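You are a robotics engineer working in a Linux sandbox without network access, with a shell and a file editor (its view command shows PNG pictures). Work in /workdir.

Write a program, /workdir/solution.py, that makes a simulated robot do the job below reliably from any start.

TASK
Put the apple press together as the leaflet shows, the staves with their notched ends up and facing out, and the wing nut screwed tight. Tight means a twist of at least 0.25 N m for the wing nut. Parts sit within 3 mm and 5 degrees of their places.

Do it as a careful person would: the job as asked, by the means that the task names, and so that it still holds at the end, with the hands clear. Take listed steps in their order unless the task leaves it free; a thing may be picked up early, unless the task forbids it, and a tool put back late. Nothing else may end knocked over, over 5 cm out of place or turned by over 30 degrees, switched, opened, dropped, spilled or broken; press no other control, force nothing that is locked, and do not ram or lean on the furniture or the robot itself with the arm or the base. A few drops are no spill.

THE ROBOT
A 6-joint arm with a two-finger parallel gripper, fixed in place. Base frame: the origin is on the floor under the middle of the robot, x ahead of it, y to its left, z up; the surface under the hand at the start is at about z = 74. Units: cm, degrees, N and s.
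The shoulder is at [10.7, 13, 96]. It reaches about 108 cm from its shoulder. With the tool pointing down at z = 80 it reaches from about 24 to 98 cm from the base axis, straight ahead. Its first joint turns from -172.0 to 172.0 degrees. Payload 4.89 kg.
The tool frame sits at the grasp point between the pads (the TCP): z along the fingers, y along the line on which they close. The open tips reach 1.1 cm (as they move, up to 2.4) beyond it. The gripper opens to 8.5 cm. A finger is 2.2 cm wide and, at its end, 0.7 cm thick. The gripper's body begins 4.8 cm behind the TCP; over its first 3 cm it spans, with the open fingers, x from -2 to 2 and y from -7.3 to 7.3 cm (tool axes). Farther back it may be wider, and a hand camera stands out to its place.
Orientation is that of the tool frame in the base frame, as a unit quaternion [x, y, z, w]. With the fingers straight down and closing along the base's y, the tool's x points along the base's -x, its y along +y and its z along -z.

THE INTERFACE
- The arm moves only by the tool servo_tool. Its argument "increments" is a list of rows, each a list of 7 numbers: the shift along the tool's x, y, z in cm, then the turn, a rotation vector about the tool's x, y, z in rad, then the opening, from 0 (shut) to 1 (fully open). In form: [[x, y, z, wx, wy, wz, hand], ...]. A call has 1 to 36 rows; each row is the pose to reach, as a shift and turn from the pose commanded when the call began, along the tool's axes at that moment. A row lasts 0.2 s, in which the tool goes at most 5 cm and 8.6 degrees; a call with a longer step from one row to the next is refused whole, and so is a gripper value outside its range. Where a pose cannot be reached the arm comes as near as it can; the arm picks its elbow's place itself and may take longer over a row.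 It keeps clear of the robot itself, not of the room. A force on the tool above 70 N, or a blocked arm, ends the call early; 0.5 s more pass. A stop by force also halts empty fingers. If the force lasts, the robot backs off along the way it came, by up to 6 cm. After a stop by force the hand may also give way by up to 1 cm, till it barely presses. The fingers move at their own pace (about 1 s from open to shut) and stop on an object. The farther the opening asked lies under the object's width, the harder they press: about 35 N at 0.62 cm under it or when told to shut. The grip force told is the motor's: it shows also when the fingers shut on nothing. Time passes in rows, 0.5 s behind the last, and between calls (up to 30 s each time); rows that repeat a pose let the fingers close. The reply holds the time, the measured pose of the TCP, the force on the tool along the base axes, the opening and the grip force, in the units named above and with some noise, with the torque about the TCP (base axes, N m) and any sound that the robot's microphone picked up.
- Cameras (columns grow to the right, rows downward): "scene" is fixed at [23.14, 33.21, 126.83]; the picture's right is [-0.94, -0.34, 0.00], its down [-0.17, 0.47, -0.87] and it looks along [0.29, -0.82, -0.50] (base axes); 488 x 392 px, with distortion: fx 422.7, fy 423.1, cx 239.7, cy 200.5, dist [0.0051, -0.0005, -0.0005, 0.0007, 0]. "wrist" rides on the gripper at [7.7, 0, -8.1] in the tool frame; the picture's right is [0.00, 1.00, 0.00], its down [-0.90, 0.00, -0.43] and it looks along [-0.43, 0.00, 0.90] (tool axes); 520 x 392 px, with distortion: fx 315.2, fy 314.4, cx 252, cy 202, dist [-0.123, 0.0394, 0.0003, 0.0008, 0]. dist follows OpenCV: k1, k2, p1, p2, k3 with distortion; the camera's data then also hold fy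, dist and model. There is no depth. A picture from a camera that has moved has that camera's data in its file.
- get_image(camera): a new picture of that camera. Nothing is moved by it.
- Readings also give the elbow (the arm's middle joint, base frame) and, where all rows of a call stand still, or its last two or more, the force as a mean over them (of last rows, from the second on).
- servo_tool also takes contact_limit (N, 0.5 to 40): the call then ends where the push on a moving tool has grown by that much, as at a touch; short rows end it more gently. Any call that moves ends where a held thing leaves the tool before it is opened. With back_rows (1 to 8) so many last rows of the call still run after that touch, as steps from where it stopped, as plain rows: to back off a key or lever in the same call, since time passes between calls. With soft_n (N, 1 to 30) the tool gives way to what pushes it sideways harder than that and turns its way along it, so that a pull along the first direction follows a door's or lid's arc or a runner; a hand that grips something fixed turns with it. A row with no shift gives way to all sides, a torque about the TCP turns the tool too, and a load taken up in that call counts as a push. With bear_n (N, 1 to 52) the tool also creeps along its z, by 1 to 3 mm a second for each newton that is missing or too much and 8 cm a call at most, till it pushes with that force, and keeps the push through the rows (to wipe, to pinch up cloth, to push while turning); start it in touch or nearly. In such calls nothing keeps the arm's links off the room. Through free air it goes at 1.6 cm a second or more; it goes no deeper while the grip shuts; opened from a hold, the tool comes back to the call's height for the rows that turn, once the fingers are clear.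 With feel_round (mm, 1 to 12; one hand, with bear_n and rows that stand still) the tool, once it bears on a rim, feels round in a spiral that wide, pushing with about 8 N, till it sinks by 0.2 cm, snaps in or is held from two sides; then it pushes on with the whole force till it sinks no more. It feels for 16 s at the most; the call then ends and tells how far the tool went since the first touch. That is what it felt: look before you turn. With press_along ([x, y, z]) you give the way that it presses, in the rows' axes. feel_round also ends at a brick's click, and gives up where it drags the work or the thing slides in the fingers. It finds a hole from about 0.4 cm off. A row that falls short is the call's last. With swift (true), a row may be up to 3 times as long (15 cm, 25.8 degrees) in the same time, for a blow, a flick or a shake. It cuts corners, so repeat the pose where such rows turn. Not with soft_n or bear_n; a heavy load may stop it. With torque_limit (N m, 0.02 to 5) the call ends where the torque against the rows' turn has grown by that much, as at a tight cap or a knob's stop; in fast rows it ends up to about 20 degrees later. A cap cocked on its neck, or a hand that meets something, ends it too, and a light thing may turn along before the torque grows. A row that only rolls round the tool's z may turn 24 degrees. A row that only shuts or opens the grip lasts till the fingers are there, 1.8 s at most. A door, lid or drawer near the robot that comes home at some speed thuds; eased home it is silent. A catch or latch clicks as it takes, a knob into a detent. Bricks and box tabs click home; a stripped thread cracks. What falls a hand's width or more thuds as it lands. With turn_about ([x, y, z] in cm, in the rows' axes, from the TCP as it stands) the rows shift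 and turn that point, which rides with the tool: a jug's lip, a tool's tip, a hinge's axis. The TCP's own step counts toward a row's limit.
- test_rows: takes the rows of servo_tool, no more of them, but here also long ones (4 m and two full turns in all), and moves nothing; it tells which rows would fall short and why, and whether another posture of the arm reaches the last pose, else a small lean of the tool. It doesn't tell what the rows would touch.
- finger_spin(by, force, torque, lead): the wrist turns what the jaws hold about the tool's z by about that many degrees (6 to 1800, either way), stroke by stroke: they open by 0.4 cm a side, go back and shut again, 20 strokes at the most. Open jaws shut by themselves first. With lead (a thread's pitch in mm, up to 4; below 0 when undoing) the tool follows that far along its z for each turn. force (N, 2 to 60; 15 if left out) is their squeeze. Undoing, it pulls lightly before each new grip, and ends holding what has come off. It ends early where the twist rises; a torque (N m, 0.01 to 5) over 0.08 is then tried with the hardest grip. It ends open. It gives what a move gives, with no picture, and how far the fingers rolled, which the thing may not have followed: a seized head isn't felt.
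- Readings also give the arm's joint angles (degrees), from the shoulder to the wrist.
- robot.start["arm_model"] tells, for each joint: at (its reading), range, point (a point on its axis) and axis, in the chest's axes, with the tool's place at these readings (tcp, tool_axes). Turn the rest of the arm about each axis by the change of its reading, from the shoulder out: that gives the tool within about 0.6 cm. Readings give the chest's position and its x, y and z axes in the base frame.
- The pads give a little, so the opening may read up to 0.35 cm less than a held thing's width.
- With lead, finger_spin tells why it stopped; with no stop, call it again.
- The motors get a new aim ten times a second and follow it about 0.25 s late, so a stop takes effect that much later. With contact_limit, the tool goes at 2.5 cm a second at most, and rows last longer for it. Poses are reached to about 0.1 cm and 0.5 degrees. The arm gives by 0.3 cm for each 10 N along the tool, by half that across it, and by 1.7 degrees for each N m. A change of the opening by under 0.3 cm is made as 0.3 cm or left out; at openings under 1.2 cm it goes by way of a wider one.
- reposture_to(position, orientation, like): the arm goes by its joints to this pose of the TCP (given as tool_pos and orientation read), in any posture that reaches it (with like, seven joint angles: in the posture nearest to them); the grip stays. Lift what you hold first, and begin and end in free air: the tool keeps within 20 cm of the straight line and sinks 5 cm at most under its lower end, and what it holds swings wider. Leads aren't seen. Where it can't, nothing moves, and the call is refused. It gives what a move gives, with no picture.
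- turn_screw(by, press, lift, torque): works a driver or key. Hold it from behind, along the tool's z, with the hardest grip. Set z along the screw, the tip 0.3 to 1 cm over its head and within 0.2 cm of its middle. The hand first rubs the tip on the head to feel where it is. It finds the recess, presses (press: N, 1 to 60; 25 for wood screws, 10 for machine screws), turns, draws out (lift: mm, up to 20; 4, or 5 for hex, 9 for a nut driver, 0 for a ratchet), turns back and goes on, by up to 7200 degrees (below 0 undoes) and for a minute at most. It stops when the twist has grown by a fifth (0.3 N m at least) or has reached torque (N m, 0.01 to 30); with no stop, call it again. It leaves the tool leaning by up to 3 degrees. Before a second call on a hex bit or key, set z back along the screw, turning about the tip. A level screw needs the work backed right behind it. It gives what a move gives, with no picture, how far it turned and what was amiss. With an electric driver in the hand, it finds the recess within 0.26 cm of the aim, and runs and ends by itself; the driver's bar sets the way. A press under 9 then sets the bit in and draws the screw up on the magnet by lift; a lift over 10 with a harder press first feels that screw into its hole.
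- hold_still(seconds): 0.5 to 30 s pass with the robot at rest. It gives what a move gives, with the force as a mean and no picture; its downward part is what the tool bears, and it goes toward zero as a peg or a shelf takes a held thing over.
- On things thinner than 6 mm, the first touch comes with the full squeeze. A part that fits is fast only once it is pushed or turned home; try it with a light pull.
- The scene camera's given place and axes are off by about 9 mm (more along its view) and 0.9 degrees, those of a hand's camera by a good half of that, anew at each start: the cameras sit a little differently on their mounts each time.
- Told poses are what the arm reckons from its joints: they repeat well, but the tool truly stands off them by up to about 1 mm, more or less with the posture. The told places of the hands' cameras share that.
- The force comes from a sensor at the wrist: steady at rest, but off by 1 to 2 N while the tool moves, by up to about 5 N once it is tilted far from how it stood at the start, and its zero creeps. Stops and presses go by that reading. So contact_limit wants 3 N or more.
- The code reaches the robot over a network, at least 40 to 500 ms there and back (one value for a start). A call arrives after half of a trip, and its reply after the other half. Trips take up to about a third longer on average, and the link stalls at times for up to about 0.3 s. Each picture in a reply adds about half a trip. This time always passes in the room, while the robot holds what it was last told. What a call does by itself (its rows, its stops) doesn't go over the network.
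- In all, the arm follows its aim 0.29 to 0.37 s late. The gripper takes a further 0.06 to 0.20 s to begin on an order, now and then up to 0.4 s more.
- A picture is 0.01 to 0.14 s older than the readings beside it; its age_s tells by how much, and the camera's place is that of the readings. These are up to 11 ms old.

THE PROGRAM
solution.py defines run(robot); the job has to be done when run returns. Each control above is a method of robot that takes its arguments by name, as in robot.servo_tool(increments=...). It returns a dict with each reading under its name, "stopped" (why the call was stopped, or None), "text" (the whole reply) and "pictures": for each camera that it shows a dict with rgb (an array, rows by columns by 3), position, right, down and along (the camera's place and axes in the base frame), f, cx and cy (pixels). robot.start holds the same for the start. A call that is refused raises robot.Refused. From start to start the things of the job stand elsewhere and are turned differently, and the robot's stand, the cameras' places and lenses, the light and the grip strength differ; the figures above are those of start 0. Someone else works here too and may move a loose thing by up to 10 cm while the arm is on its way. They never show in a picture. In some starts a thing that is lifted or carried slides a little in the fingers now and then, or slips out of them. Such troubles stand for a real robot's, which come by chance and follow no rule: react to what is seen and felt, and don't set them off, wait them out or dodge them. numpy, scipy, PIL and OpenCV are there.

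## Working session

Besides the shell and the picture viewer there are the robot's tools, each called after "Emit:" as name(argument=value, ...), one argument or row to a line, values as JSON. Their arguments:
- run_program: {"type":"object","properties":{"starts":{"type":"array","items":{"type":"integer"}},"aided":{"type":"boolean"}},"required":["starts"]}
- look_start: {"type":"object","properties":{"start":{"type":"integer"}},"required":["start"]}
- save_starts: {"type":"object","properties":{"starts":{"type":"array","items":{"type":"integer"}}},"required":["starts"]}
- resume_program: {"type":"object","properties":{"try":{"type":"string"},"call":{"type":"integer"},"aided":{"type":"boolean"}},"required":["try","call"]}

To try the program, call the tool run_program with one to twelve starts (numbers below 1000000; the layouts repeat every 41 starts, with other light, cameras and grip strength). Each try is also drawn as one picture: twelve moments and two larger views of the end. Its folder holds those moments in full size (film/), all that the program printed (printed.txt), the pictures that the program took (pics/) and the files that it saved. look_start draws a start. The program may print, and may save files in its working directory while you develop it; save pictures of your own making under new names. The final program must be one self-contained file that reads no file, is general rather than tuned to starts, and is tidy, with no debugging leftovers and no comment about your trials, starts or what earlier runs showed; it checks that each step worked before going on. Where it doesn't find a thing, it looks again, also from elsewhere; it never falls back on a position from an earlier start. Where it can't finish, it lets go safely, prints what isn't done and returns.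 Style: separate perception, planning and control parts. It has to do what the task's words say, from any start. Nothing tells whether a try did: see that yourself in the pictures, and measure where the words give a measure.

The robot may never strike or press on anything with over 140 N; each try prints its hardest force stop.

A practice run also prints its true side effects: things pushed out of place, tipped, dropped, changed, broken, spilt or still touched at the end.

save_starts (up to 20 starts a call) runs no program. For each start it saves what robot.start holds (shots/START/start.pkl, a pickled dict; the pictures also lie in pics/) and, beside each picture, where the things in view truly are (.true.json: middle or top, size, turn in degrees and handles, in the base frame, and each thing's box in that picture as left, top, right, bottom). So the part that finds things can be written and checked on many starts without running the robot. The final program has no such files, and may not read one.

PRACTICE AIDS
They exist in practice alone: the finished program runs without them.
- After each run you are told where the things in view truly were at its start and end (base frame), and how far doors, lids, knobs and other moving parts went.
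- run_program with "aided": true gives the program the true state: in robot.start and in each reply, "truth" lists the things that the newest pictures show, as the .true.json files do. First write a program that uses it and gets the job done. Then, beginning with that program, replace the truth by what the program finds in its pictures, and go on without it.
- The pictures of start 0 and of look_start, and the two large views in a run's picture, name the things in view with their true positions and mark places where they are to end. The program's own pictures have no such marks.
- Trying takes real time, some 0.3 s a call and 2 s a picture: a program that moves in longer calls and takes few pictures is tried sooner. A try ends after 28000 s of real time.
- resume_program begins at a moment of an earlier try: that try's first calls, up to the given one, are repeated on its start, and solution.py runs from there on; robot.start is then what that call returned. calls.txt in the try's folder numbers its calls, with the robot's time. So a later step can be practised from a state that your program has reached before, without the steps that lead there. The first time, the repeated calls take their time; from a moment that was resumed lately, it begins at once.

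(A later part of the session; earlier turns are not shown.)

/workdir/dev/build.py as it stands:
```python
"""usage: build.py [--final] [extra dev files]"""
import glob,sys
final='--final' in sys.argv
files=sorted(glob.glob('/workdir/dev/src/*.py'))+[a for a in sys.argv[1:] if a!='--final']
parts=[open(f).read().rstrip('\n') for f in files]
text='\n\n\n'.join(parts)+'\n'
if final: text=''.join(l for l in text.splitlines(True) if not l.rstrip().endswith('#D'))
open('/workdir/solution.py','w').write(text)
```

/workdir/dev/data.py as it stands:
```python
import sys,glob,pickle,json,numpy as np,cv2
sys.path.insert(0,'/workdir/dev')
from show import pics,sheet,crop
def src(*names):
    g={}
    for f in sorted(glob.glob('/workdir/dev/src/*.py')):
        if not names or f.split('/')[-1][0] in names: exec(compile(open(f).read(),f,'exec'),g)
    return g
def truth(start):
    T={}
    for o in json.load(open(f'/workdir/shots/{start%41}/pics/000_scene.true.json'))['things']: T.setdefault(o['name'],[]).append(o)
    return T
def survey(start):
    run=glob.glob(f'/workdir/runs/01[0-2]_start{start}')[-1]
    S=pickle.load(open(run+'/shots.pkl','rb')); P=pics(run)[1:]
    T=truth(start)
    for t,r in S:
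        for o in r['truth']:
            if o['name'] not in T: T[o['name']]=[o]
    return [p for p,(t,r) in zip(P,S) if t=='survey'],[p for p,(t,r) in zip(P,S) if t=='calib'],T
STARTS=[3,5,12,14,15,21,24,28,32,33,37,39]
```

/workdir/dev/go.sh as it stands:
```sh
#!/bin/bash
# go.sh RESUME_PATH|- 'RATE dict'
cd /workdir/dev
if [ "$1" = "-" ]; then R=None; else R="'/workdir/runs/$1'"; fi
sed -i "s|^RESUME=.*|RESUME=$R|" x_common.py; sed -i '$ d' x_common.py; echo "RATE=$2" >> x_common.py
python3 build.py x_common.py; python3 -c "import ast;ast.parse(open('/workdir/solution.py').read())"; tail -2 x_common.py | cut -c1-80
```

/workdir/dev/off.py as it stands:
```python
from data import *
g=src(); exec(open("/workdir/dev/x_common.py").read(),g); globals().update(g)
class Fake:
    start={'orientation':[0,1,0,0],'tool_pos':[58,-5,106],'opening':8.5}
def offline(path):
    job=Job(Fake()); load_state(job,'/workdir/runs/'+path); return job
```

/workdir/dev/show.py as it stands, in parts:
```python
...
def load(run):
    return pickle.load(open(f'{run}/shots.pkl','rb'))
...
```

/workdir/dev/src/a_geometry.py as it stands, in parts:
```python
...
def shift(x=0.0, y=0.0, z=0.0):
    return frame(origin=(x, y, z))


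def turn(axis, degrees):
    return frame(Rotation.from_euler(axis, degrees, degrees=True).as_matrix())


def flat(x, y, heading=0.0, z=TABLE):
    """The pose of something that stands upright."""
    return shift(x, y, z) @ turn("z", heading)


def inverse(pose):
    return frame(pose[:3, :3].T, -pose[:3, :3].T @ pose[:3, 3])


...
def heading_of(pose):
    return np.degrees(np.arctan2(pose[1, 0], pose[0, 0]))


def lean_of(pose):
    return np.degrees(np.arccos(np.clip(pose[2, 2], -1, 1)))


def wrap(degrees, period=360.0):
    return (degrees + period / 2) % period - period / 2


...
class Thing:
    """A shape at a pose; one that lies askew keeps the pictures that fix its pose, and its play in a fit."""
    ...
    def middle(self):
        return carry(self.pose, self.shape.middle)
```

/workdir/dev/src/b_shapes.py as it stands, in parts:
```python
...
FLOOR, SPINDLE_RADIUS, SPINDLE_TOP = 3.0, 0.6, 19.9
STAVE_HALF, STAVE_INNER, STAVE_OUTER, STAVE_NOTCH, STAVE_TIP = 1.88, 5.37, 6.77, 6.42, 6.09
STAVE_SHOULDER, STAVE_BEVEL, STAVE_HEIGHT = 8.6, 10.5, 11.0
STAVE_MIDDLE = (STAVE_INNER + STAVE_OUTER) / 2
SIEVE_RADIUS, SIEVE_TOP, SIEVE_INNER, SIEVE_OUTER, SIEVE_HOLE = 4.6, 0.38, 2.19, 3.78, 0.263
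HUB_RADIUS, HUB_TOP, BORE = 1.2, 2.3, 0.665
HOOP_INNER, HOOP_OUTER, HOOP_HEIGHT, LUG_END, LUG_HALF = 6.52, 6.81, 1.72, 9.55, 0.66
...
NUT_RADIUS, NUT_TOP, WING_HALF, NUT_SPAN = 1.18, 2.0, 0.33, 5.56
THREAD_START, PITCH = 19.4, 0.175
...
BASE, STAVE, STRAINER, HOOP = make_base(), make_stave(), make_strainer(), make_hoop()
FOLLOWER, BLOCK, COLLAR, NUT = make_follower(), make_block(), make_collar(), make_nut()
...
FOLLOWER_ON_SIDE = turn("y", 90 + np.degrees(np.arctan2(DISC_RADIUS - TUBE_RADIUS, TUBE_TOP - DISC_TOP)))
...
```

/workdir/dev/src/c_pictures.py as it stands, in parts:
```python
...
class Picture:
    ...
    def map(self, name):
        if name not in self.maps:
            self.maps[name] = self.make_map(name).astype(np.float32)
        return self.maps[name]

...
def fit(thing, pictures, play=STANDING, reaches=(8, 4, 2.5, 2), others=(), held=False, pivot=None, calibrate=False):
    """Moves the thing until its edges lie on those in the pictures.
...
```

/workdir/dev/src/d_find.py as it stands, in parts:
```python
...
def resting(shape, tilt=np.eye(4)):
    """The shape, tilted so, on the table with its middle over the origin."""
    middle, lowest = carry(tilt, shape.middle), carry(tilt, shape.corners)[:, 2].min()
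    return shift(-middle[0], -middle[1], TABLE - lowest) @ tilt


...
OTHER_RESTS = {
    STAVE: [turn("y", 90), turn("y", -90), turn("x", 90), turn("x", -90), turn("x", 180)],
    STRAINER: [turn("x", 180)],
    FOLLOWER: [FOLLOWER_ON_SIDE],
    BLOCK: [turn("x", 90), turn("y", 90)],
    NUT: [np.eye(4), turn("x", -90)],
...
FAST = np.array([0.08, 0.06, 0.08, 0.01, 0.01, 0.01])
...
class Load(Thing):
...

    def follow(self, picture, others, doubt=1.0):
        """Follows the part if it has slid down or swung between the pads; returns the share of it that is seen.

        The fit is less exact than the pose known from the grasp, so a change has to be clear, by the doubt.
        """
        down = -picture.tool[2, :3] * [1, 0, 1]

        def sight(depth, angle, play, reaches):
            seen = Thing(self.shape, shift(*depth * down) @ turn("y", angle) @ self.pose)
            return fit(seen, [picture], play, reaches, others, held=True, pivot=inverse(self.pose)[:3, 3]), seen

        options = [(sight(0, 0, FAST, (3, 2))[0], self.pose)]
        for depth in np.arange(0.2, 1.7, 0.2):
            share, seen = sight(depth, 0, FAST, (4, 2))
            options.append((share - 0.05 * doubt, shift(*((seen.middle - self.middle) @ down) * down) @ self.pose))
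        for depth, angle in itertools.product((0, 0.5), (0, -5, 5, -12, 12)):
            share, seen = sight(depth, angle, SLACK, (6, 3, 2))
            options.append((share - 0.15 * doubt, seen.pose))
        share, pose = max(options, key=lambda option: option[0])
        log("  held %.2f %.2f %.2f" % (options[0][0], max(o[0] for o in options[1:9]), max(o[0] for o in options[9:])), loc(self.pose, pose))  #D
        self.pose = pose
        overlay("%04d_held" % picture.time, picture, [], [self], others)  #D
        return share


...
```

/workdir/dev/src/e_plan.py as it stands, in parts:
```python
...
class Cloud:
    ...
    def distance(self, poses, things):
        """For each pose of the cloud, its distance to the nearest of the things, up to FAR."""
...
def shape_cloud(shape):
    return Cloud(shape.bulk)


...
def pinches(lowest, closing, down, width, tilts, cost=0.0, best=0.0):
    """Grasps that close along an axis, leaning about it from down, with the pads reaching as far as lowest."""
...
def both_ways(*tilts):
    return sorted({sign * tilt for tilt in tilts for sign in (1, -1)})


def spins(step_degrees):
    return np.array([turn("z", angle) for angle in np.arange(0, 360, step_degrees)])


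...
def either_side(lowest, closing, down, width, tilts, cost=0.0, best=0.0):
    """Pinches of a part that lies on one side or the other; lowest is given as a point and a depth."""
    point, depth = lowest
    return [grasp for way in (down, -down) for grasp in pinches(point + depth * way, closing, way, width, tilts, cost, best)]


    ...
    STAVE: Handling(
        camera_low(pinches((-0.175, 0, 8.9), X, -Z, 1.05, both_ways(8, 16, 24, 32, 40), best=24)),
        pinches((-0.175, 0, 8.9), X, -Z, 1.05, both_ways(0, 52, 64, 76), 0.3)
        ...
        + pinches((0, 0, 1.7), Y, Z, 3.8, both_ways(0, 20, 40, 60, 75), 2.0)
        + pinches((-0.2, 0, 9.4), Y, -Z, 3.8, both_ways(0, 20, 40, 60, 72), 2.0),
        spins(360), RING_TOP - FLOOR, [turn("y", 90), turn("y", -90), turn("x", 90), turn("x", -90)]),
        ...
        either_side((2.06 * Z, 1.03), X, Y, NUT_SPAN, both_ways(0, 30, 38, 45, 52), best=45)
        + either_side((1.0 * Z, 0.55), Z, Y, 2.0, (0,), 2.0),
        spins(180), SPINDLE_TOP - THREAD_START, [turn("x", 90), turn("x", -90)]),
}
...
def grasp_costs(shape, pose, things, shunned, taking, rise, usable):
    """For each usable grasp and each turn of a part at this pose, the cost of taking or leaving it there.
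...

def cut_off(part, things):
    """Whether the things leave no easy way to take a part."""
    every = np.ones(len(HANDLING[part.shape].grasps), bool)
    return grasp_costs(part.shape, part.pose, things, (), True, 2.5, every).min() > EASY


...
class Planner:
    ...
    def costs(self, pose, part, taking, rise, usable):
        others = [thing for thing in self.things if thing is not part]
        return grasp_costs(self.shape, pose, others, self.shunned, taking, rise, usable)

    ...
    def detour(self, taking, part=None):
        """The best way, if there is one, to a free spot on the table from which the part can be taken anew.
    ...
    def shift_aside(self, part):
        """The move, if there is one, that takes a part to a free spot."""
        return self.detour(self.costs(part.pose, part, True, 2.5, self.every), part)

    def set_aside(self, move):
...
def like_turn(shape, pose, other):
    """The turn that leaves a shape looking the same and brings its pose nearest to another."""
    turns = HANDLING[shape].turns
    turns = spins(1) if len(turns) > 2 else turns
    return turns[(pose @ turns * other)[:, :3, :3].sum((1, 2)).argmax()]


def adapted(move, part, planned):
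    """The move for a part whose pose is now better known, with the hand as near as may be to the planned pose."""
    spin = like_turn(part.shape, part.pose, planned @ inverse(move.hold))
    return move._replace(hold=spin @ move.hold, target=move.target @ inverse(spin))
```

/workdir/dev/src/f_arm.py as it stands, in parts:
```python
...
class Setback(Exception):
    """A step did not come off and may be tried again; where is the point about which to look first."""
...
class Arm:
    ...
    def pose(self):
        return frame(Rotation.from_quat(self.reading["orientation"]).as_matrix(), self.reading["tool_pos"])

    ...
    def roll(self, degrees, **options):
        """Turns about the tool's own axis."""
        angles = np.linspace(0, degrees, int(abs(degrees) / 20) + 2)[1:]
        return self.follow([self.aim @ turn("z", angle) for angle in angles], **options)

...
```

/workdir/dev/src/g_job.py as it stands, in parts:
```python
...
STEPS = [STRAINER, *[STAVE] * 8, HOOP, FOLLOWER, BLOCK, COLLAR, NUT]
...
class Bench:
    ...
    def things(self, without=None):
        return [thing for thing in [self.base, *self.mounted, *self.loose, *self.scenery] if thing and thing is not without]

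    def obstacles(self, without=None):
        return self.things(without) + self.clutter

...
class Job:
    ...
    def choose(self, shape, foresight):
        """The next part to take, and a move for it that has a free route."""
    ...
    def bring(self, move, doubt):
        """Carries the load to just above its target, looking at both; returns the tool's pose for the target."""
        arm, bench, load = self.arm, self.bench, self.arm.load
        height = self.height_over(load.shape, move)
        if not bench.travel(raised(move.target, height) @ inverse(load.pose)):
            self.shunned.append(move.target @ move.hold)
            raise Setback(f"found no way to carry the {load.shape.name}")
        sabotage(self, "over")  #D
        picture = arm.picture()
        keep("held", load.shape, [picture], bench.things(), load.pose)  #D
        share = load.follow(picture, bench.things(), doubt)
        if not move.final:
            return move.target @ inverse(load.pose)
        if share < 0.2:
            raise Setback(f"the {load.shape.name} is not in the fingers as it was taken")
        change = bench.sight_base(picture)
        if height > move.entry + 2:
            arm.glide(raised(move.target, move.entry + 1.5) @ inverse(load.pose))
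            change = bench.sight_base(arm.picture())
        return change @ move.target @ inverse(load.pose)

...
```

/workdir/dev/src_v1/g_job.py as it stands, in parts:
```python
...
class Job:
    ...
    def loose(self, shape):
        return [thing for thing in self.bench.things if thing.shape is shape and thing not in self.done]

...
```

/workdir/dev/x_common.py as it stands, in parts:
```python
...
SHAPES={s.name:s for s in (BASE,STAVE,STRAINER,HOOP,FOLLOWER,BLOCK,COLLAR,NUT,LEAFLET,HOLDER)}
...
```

```bash
cd /workdir/dev; python3 - <<'E'
p='src/d_find.py'; s=open(p).read()
s=s.replace('''    def follow(self, picture, others, doubt=1.0):''','''    def turn_round(self, picture, others):
        """Turns a stave that is held by its head round, if that is what the picture shows; returns whether it is."""
        other = self.pose @ shift(STAVE_HEAD) @ turn("z", 180) @ shift(-STAVE_HEAD)
        shares = [fit(Thing(STAVE, pose), [picture], FAST, (3, 2), others, held=True) for pose in (self.pose, other)]
        if shares[1] > max(shares[0] + 0.1, 0.35):
            self.pose = other
        return self.pose is other

    def follow(self, picture, others, doubt=1.0):''')
open(p,'w').write(s)
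p='src/b_shapes.py'; s=open(p).read()
s=s.replace('''STAVE_MIDDLE = (STAVE_INNER + STAVE_OUTER) / 2
''','''STAVE_MIDDLE = (STAVE_INNER + STAVE_OUTER) / 2
STAVE_HEAD = (STAVE_INNER + STAVE_NOTCH) / 2 - STAVE_MIDDLE
''')
open(p,'w').write(s)
p='src/e_plan.py'; s=open(p).read()
s=s.replace('pinches((-0.175, 0, 8.9)','pinches((STAVE_HEAD, 0, 8.9)').replace('pinches((-0.2, 0, 9.4)','pinches((STAVE_HEAD, 0, 9.4)')
s=s.replace('''        return self.detour(self.costs(part.pose, part, True, 2.5, self.every), part)
''','''        roll = levelling(part)
        moves = self.detour(self.costs(part.pose @ roll, part, True, 2.5, self.every), part)
        return [turned(move, roll) for move in moves]
''')
s=s.replace('''def cut_off(part, things):''','''def turned(move, spin):
    """The same move of the hand for a part that is turned by the inverse of a spin about its own axis."""
    return move._replace(hold=spin @ move.hold, target=move.target @ inverse(spin))


def levelling(part):
    """The turn about its axis that levels the wings of a nut on its side, which rests at any small roll."""
    if part.shape is not NUT or abs(part.pose[2, 2]) > 0.5:
        return np.eye(4)
    return turn("z", wrap(np.degrees(np.arctan2(-part.pose[2, 0], part.pose[2, 1])), 180))


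def cut_off(part, things):''')
s=s.replace('''grasp_costs(part.shape, part.pose, things, (), True, 2.5, every)''','''grasp_costs(part.shape, part.pose @ levelling(part), things, (), True, 2.5, every)''')
s=s.replace('''    spin = like_turn(part.shape, part.pose, planned @ inverse(move.hold))
    return move._replace(hold=spin @ move.hold, target=move.target @ inverse(spin))''','''    return turned(move, like_turn(part.shape, part.pose, planned @ inverse(move.hold)))''')
open(p,'w').write(s)
p='src/g_job.py'; s=open(p).read()
s=s.replace('''        share = load.follow(picture, bench.things(), doubt)
''','''        if move.final and load.shape is STAVE and load.turn_round(picture, bench.things()):
            self.move = move._replace(hold=inverse(load.pose))
            raise Setback("the stave was taken the wrong way round")
        share = load.follow(picture, bench.things(), doubt)
''')
open(p,'w').write(s)
E
ls ../runs/030_start27/hunt*; python3 t20.py 030_start27/state_474.pkl 030_start27/$(ls ../runs/030_start27 | grep hunt | tail -1); awk '$2>1000 && $2<1012' ../runs/030_start27/calls.txt
```

```text
../runs/030_start27/hunt_0133_1.pkl
../runs/030_start27/hunt_0235_3.pkl
../runs/030_start27/hunt_0268_4.pkl
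../runs/030_start27/hunt_1034_21.pkl
../runs/030_start27/hunt_1066_22.pkl
  hunt wing nut 1.17 [ 59.1  -48.76  75.17] down [-0.18  0.98 -0.01] free 0.98 0.94 0.14
False
11.857333421707153 6.071571784886995 False 5.56 142.42736184047317 [[ 0.    1.    0.  ]
 [55.   28.31 75.16]]
500 1001.8 s servo_tool
501 1004.4 s servo_tool
502 1006.0 s servo_tool
503 1006.6 s test_rows
504 1007.0 s test_rows
505 1009.6 s servo_tool
506 1010.0 s test_rows
```

```bash
cd /workdir/dev; ./go.sh 030_start27/state_474.pkl '{}'
```

```text
    if rng.random()<RATE.get(a.load.shape.name,RATE['*']): FUSE[:]=int(rng.integ
RATE={}
```

Emit:
resume_program(
  try="030_start27",
  call=502,
  aided=true,
)

```text
start 27: the program ran to its end; ended at 1594 s after 282 calls; force stops 0; side effects: none; picture: runs/031_start27/film.png
truly, at the start (base frame, cm): press base middle [63.2, -13.8, 84.0], turned -86.0 degrees; oak stave middle [87.5, 5.4, 79.5], turned -36.0 degrees; oak stave middle [62.3, 14.4, 79.5], turned -2.0 degrees; oak stave middle [85.6, 22.2, 79.5], turned -2.0 degrees; oak stave middle [90.1, 29.5, 79.5], turned 169.0 degrees; oak stave middle [69.9, 26.6, 79.5], turned 3.0 degrees; oak stave middle [93.3, 10.9, 79.5], turned 21.0 degrees; oak stave middle [64.3, 21.2, 79.5], turned 98.0 degrees; oak stave middle [79.5, -6.7, 79.5], turned -63.0 degrees; steel strainer middle [84.4, -29.6, 75.2], turned -92.0 degrees; iron hoop middle [58.8, -50.2, 74.9], turned -114.0 degrees; beech follower middle [85.3, -47.9, 78.6], turned -21.0 degrees; pressing block middle [56.3, 7.5, 75.2], turned -154.0 degrees; brass collar middle [59.4, 28.2, 74.6], turned -179.0 degrees; wing nut middle [67.0, 3.0, 75.2], turned 85.0 degrees; stave holder middle [76.0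, 12.0, 75.3], turned -90.0 degrees
truly, at the end (base frame, cm): press base middle [63.2, -13.8, 84.0], turned -86.0 degrees; oak stave middle [68.3, -9.1, 82.5], turned 139.0 degrees; oak stave middle [59.8, -9.6, 82.5], turned -132.0 degrees; oak stave middle [70.4, -13.3, 82.5], turned 93.0 degrees; oak stave middle [64.0, -7.6, 82.5], turned -176.0 degrees; oak stave middle [58.3, -14.1, 82.5], turned -87.0 degrees; oak stave middle [60.3, -18.2, 82.5], turned -41.0 degrees; oak stave middle [64.7, -19.8, 82.5], turned 4.0 degrees; oak stave middle [68.9, -17.7, 82.5], turned 49.0 degrees; steel strainer middle [64.3, -13.7, 78.2], turned 169.0 degrees; iron hoop middle [64.3, -13.7, 86.5], turned -86.0 degrees; beech follower middle [64.3, -13.6, 84.0], turned 143.0 degrees; pressing block middle [64.3, -13.6, 89.8], turned 94.0 degrees; brass collar middle [64.4, -13.6, 91.6], turned -26.0 degrees; wing nut middle [61.8, -57.7, 75.7], turned 109.0 degrees
 wing nut
   at [ 48.06 -43.49 101.71] t 1503.4  [-0.5, -0.5, 0.5] 8.53 
    support wing nut 0.98 of 208
Setback: found no way to move the wing nut
   at [ 48.11 -43.4  101.75] t 1528.9  [-0.5, -1.0, 0.0] 8.53 
    support wing nut 0.98 of 208
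Setback: found no way to move the wing nut
   at [ 48.07 -43.44 101.71] t 1554.3  [-0.4, -1.0, 0.4] 8.53 
    support wing nut 0.98 of 208
Setback: found no way to move the wing nut
   at [ 48.07 -43.39 101.67] t 1579.7  [-0.9, -1.0, 0.3] 8.53 
    support strainer 0.00 of 0
    support stave 0.55 of 64
    support stave 0.29 of 126
    support stave 0.30 of 64
    support stave 0.34 of 83
    support stave 0.49 of 58
    support stave 0.49 of 115
    support stave 0.59 of 117
    support stave 0.39 of 78
    support hoop 0.87 of 386
    support follower 0.98 of 43
    support block 0.82 of 166
    support collar 0.64 of 56
Not mounted: wing nut
```

```bash
cd /workdir/dev; head -50 ../runs/031_start27/printed.txt | cut -c1-170; ls ../runs/031_start27 | tr '\n' ' '
```

```text
STATE 474 t 1006.0
wing nut [67.02  3.13 75.16] cost 4.8 False lean 38
  confirm 0.00 [0. 0. 0. 0. 0. 0.]
Setback: the wing nut is not where it was
   at [73.36  2.6  83.55] t 1019.5  [-1.6, 0.9, 1.2] 7.97 
  base again [ 64.34 -13.59] -176.40934299382897
  hunt wing nut 1.19 [ 54.88 -36.75  75.69] down [-0. -0.  1.]  0.94 0.88 0.17
  hunt wing nut 1.21 [ 54.88 -36.8   75.69] down [-0. -0.  1.]  0.95 0.91 0.17
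    support wing nut 0.97 of 273
  found wing nut off 0.10
wing nut [ 54.88 -36.8   75.69] cost 0.0 True lean 0
    support wing nut 0.95 of 109
  confirm 1.00 [-0.   -0.01 -0.    0.   -0.    0.24]
    support wing nut 0.96 of 131
  confirm 1.00 [ 0.   -0.01  0.    0.   -0.   -0.04]
   shut t 1275.7  [-1.7, 0.3, 0.0] 5.55 
Setback: the wing nut slipped out of the fingers
   at [ 55.3  -36.21 102.06] t 1280.7 stopped in row 8: the held thing left the tool; the commanded pose is now the measured one [-1.8, 0.1, -0.7] 1.77 
  hunt wing nut 1.15 [ 61.86 -57.6   75.56] down [ 0.   -0.01 -1.  ] free 0.99 0.91 0.03
  hunt wing nut 1.10 [ 61.86 -57.6   75.66] down [-0.   -0.01 -1.  ] free 0.94 0.93 0.14
    support wing nut 0.98 of 272
  found wing nut off 0.12
NOTE cut off wing nut
Setback: found no way to move the wing nut
   at [ 54.96 -50.52  91.78] t 1338.4  [-0.5, -0.9, 0.5] 8.53 
    support wing nut 0.98 of 208
Setback: found no way to move the wing nut
   at [ 48.11 -43.42 101.76] t 1376.2  [-0.6, -0.6, 0.2] 8.53 
    support wing nut 0.97 of 208
Setback: found no way to move the wing nut
   at [ 48.08 -43.39 101.69] t 1401.6  [-0.6, -0.7, -0.1] 8.53 
    support wing nut 0.97 of 208
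Setback: found no way to move the wing nut
   at [ 48.1  -43.41 101.77] t 1427.0  [-0.4, -0.6, 0.4] 8.53 
    support wing nut 0.96 of 208
Setback: found no way to move the wing nut
   at [ 48.09 -43.43 101.71] t 1452.5  [-0.4, -0.6, 0.6] 8.53 
    support wing nut 0.97 of 208
Setback: found no way to move the wing nut
   at [ 48.06 -43.4  101.68] t 1478.0  [-0.6, -0.6, 0.6] 8.53 
    support wing nut 0.98 of 208
Setback: found no way to move the wing nut
   at [ 48.06 -43.49 101.71] t 1503.4  [-0.5, -0.5, 0.5] 8.53 
    support wing nut 0.98 of 208
Setback: found no way to move the wing nut
   at [ 48.11 -43.4  101.75] t 1528.9  [-0.5, -1.0, 0.0] 8.53 
    support wing nut 0.98 of 208
Setback: found no way to move the wing nut
   at [ 48.07 -43.44 101.71] t 1554.3  [-0.4, -1.0, 0.4] 8.53 
    support wing nut 0.98 of 208
1017_lost.jpg calls.txt film film.png hunt_1044_1.pkl hunt_1079_2.pkl hunt_1106_3.pkl hunt_1139_4.pkl hunt_1177_5.pkl hunt_1215_6.pkl hunt_1250_7.pkl hunt_1305_8.pkl hunt_1338_9.pkl pics printed.txt solution.py state_474.pkl 
```

```bash
cd /workdir/dev; python3 - <<'E'
p='src/e_plan.py'; s=open(p).read()
s=s.replace('''        + either_side((1.0 * Z, 0.55), Z, Y, 2.0, (0,), 2.0),
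''','''        + either_side((1.55 * Z, 1.03), X, Y, NUT_SPAN, both_ways(38, 45, 52), 2.0, 45)
        + either_side((1.0 * Z, 0.55), Z, Y, 2.0, (0,), 2.0),
''')
open(p,'w').write(s)
E
cat > t27.py <<'E'
"""drop coverage: t27.py SHAPE trials seed"""
import sys,time,glob,re,io,contextlib
exec(open('off.py').read())
RESTS={STAVE:OTHER_RESTS[STAVE][:4]+[turn('z',0)],STRAINER:[np.eye(4)],HOOP:[np.eye(4)],FOLLOWER:[np.eye(4),FOLLOWER_ON_SIDE],BLOCK:[np.eye(4),turn('x',90)],COLLAR:[np.eye(4)],
 NUT:[np.eye(4),turn('x',90)@turn('z',15),turn('x',-90),turn('x',180)]}
def states(shape):
    out=[]
    for f in sorted(glob.glob('/workdir/runs/0*/state_*.pkl')):
        if int(f.split('/')[3][:3])<23: continue
        d=pickle.load(open(f,'rb'))
        if STEPS[len(d['mounted'])] is shape: out.append(f[14:])
    return out
def sim(arg):
    name,seed,k=arg; shape=SHAPES[name]; rng=np.random.default_rng([seed,k]); path=rng.choice(S); job=offline(path); b=job.bench; t0=time.time()
    parts=[p for p in b.loose if p.shape is shape]
    if not parts: return
    part=parts[rng.integers(len(parts))]; r=k%len(RESTS[shape]); home=part.middle
    for _ in range(200):
        xy=(home+(b.base.middle-home)*rng.random()**2)[:2]+rng.normal(size=2)*6
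        P=flat(*xy,rng.random()*360,0)@resting(shape,RESTS[shape][r])
        if shape_cloud(shape).distance(P[None],b.obstacles(part))[0]>0.1 and b.table.distance(P[:3,3])<-3: break
    part.pose=P; gapd=shape_cloud(shape).distance(P[None],b.obstacles(part))[0]; out=[]
    while shape is STEPS[min(len(b.mounted),13)] and part in b.loose and len(out)<25:
        try:
            with contextlib.redirect_stdout(io.StringIO()): p,move=job.choose(shape,True)
        except Setback: out.append('INF'); break
        out.append('%s%s%.0f'%('' if move.final else 'H','*' if p is part else p.shape.name[:2],move.cost)); p.pose=move.target
        if p.shape is BLOCK and lean_of(p.pose)>5: p.pose=flat(*p.middle[:2],heading_of(p.pose))
        if move.final: b.loose.remove(p); b.mounted.append(p)
    print(name,k,path,'rest',r,xy.round(),'gap %.1f'%gapd,' '.join(out),'%.0fs'%(time.time()-t0),flush=True)
if __name__=='__main__':
    from multiprocessing import Pool
    S=states(SHAPES[sys.argv[1]])
    Pool(2).map(sim,[(sys.argv[1],int(sys.argv[3]),k) for k in range(int(sys.argv[2]))],1)
E
export OMP_NUM_THREADS=1; timeout 280 python3 t27.py "wing nut" 16 0; timeout 280 python3 t27.py block 10 0
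```

```text
wing nut 0 030_start29/state_395.pkl rest 0 [ 73. -14.] gap 3.1 *0 0s
wing nut 2 031_start27/state_474.pkl rest 2 [60.  2.] gap 4.0 H*3 *0 5s
wing nut 3 025_start15/state_413.pkl rest 3 [57. 24.] gap 0.3 INF 0s
wing nut 4 025_start14/state_348.pkl rest 0 [-1. 62.] gap 4.0 *0 0s
wing nut 1 025_start17/state_344.pkl rest 1 [ 70. -19.] gap 1.1 H*10 H*3 *0 23s
wing nut 6 025_start14/state_348.pkl rest 2 [ 6. 55.] gap 4.0 H*4 *0 5s
wing nut 7 030_start28/state_502.pkl rest 3 [ 44. -64.] gap 0.7 INF 0s
wing nut 8 024_start7/state_327.pkl rest 0 [ 67. -18.] gap 4.0 *0 0s
wing nut 5 028_start25/state_688.pkl rest 1 [ 5. 36.] gap 4.0 H*6 H*3 *0 24s
wing nut 10 024_start6/state_327.pkl rest 2 [81. -7.] gap 4.0 H*4 *0 2s
wing nut 9 024_start5/state_389.pkl rest 1 [ 66. -34.] gap 3.4 H*3 *0 5s
wing nut 12 030_start31/state_345.pkl rest 0 [ 36. -16.] gap 4.0 *1 0s
wing nut 13 026_start24/state_852.pkl rest 1 [ 1. 28.] gap 4.0 H*3 *0 5s
wing nut 14 025_start20/state_314.pkl rest 2 [54. 16.] gap 3.6 H*4 *0 4s
wing nut 11 024_start10/state_311.pkl rest 3 [ 74. -59.] gap 4.0 H*6 H*3 *0 20s
wing nut 15 028_start25/state_688.pkl rest 3 [-10.  50.] gap 4.0 H*6 H*3 *0 24s
block 0 030_start28/state_457.pkl rest 0 [ 61. -53.] gap 1.0 *1 1s
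block 2 030_start32/state_311.pkl rest 0 [45. -4.] gap 4.0 *1 1s
block 1 025_start15/state_349.pkl rest 1 [ 50. -13.] gap 4.0 H*23 *1 13s
block 4 025_start13/state_281.pkl rest 0 [ 42. -43.] gap 1.8 *1 1s
block 3 025_start15/state_349.pkl rest 1 [49.  4.] gap 1.3 H*23 *1 13s
block 6 025_start13/state_281.pkl rest 0 [ 32. -56.] gap 2.2 *3 1s
block 5 026_start24/state_780.pkl rest 1 [33. 34.] gap 3.2 H*23 *1 12s
block 8 024_start6/state_288.pkl rest 0 [ 35. -39.] gap 0.3 *1 1s
block 7 030_start27/state_429.pkl rest 1 [53.  3.] gap 4.0 H*23 *1 11s
block 9 024_start5/state_345.pkl rest 1 [ 84. -25.] gap 4.0 H*23 *1 12s
```

```bash
cd /workdir/dev; python3 - <<'E'
p='src/e_plan.py'; s=open(p).read()
s=s.replace('''        + either_side((1.0 * Z, 0.55), Z, Y, 2.0, (0,), 2.0),
        spins(180), SPINDLE_TOP - THREAD_START, [turn("x", 90), turn("x", -90)]),''','''        + either_side((1.0 * Z, 0.55), Z, Y, 2.0, (0,), 2.0)
        + pinches((0, 0, 2.9), X, Z, NUT_SPAN, both_ways(0, 20), 2.0) + pinches((0, 0, 1.8), Y, Z, 2.3, (0,), 2.0),
        spins(180), SPINDLE_TOP - THREAD_START, [turn("x", 90), turn("x", -90), turn("x", 180)]),''')
open(p,'w').write(s)
E
export OMP_NUM_THREADS=1; timeout 200 python3 t27.py "wing nut" 8 0 | grep "rest 3"; sed -i 's/part in b.loose and len(out)<25/part in b.loose and len(out)<14/' t27.py; (timeout 2000 python3 t27.py stave 60 0 > ../v/st.txt;  for s in strainer hoop follower collar; do timeout 900 python3 t27.py $s 16 0; done > ../v/ot.txt) & sleep 370; cat ../v/st.txt | cut -c1-150
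```

```text
wing nut 3 025_start15/state_413.pkl rest 3 [57. 24.] gap 0.3 INF 0s
wing nut 7 030_start28/state_502.pkl rest 3 [ 44. -64.] gap 0.7 H*23 H*6 H*3 *0 45s
stave 1 025_start18/state_123.pkl rest 1 [57. -6.] gap 2.1 st1 st2 st2 st3 H*8 *2 17s
stave 0 030_start28/state_110.pkl rest 0 [ 33. -73.] gap 2.2 st0 st1 st2 st2 st2 H*6 *2 19s
stave 2 030_start32/state_150.pkl rest 2 [28. 11.] gap 4.0 st2 st2 st2 *4 12s
stave 4 025_start15/state_60.pkl rest 4 [67. 24.] gap 4.0 st0 st0 *0 16s
stave 3 025_start17/state_199.pkl rest 3 [ 60. -16.] gap 0.4 st2 H*12 *2 40s
stave 5 026_start24/state_106.pkl rest 0 [17. 26.] gap 2.0 st0 st0 st0 st0 st2 st2 st2 H*8 H*5 *2 67s
stave 6 025_start15/state_60.pkl rest 1 [30. 25.] gap 4.0 st0 st0 st1 st1 st3 st4 Hst5 st2 H*5 *2 53s
stave 8 024_start8/state_226.pkl rest 3 [64.  6.] gap 4.0 st2 st3 H*5 *2 12s
stave 9 024_start6/state_175.pkl rest 4 [ 37. -32.] gap 3.9 st2 *2 5s
stave 7 030_start26/state_161.pkl rest 2 [ 86. -32.] gap 4.0 st1 st1 st2 st2 H*6 *2 21s
stave 10 024_start7/state_198.pkl rest 0 [ 44. -11.] gap 0.4 st2 H*7 *2 7s
stave 11 024_start10/state_211.pkl rest 1 [ 67. -53.] gap 3.2 H*5 *2 6s
stave 12 030_start30/state_181.pkl rest 2 [54. 13.] gap 1.8 st2 st2 *5 6s
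stave 13 026_start23/state_308.pkl rest 3 [ 63. -24.] gap 0.1 *4 2s
stave 15 026_start24/state_519.pkl rest 0 [32. 45.] gap 0.3 Hst9 st2 H*10 *2 12s
stave 16 024_start11/state_198.pkl rest 1 [ 51. -39.] gap 1.0 st2 INF 3s
stave 14 025_start20/state_77.pkl rest 4 [76. 33.] gap 1.4 st0 st0 st1 st2 st2 *2 20s
stave 18 024_start8/state_226.pkl rest 3 [58.  2.] gap 4.0 st2 st3 H*6 *2 12s
stave 19 025_start13/state_196.pkl rest 4 [ 77. -48.] gap 4.0 *2 2s
stave 17 023_start1/state_100.pkl rest 2 [ 63. -55.] gap 4.0 st0 st1 st2 st2 st2 H*9 *2 19s
stave 21 030_start27/state_146.pkl rest 1 [77. 34.] gap 4.0 st0 st0 st1 st2 st2 H*5 *2 22s
stave 20 030_start28/state_82.pkl rest 0 [ 46. -87.] gap 0.1 st0 st0 st1 st1 st2 st2 H*5 *2 24s
stave 23 025_start18/state_172.pkl rest 3 [47.  9.] gap 1.3 st2 st2 H*6 *2 11s
stave 24 026_start25/state_252.pkl rest 4 [ 9. 42.] gap 3.3 st2 st2 *3 7s
stave 25 024_start11/state_130.pkl rest 0 [59. -7.] gap 2.1 st0 st2 st2 st2 H*6 *2 17s
stave 22 030_start32/state_103.pkl rest 2 [40. 10.] gap 0.3 st0 st0 st2 st2 Hst5 st2 H*7 *2 38s
stave 26 024_start6/state_57.pkl rest 1 [ 33. -10.] gap 4.0 st0 st0 st0 st0 st2 st2 st2 H*5 *2 26s
stave 27 025_start15/state_60.pkl rest 2 [51.  5.] gap 0.5 st0 st0 st0 st1 st3 st4 Hst5 st2 H*20 *2 42s
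stave 28 025_start16/state_81.pkl rest 3 [27. 64.] gap 1.2 st0 st0 st0 st0 st2 st2 st2 INF 24s
stave 29 029_start26/state_93.pkl rest 4 [ 52. -45.] gap 2.4 Hfo6 st0 *0 10s
stave 30 026_start23/state_432.pkl rest 0 [ 38. -21.] gap 4.0 H*7 *2 5s
stave 31 023_start3/state_106.pkl rest 1 [66.  1.] gap 4.0 st0 st1 st2 st3 st3 H*5 *2 18s
stave 32 025_start16/state_123.pkl rest 2 [42. 75.] gap 0.1 st0 st0 st2 st2 st2 H*9 *2 17s
stave 34 025_start19/state_183.pkl rest 4 [64. 11.] gap 1.6 *2 2s
stave 33 030_start28/state_319.pkl rest 3 [ 46. -65.] gap 0.4 st2 st2 st2 H*7 *2 9s
stave 35 025_start18/state_104.pkl rest 0 [ 50. -29.] gap 4.0 st1 st1 st2 st2 st3 H*6 *2 16s
stave 36 025_start20/state_97.pkl rest 1 [78. 20.] gap 1.7 st0 st1 st1 st2 st2 H*10 *2 15s
stave 37 030_start29/state_160.pkl rest 2 [ 57. -45.] gap 4.0 st1 st2 st2 st2 H*6 *2 14s
stave 39 025_start15/state_129.pkl rest 4 [75. -4.] gap 1.3 st1 st2 *3 8s
stave 38 025_start18/state_79.pkl rest 3 [ 44. -41.] gap 4.0 st0 st1 st1 st2 st2 st3 H*5 *2 21s
stave 40 024_start6/state_199.pkl rest 0 [ 47. -15.] gap 1.0 st2 H*7 *2 7s
```

```bash
cd /workdir/dev; ./go.sh - '{}'
```

```text
    if rng.random()<RATE.get(a.load.shape.name,RATE['*']): FUSE[:]=int(rng.integ
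RATE={}
```

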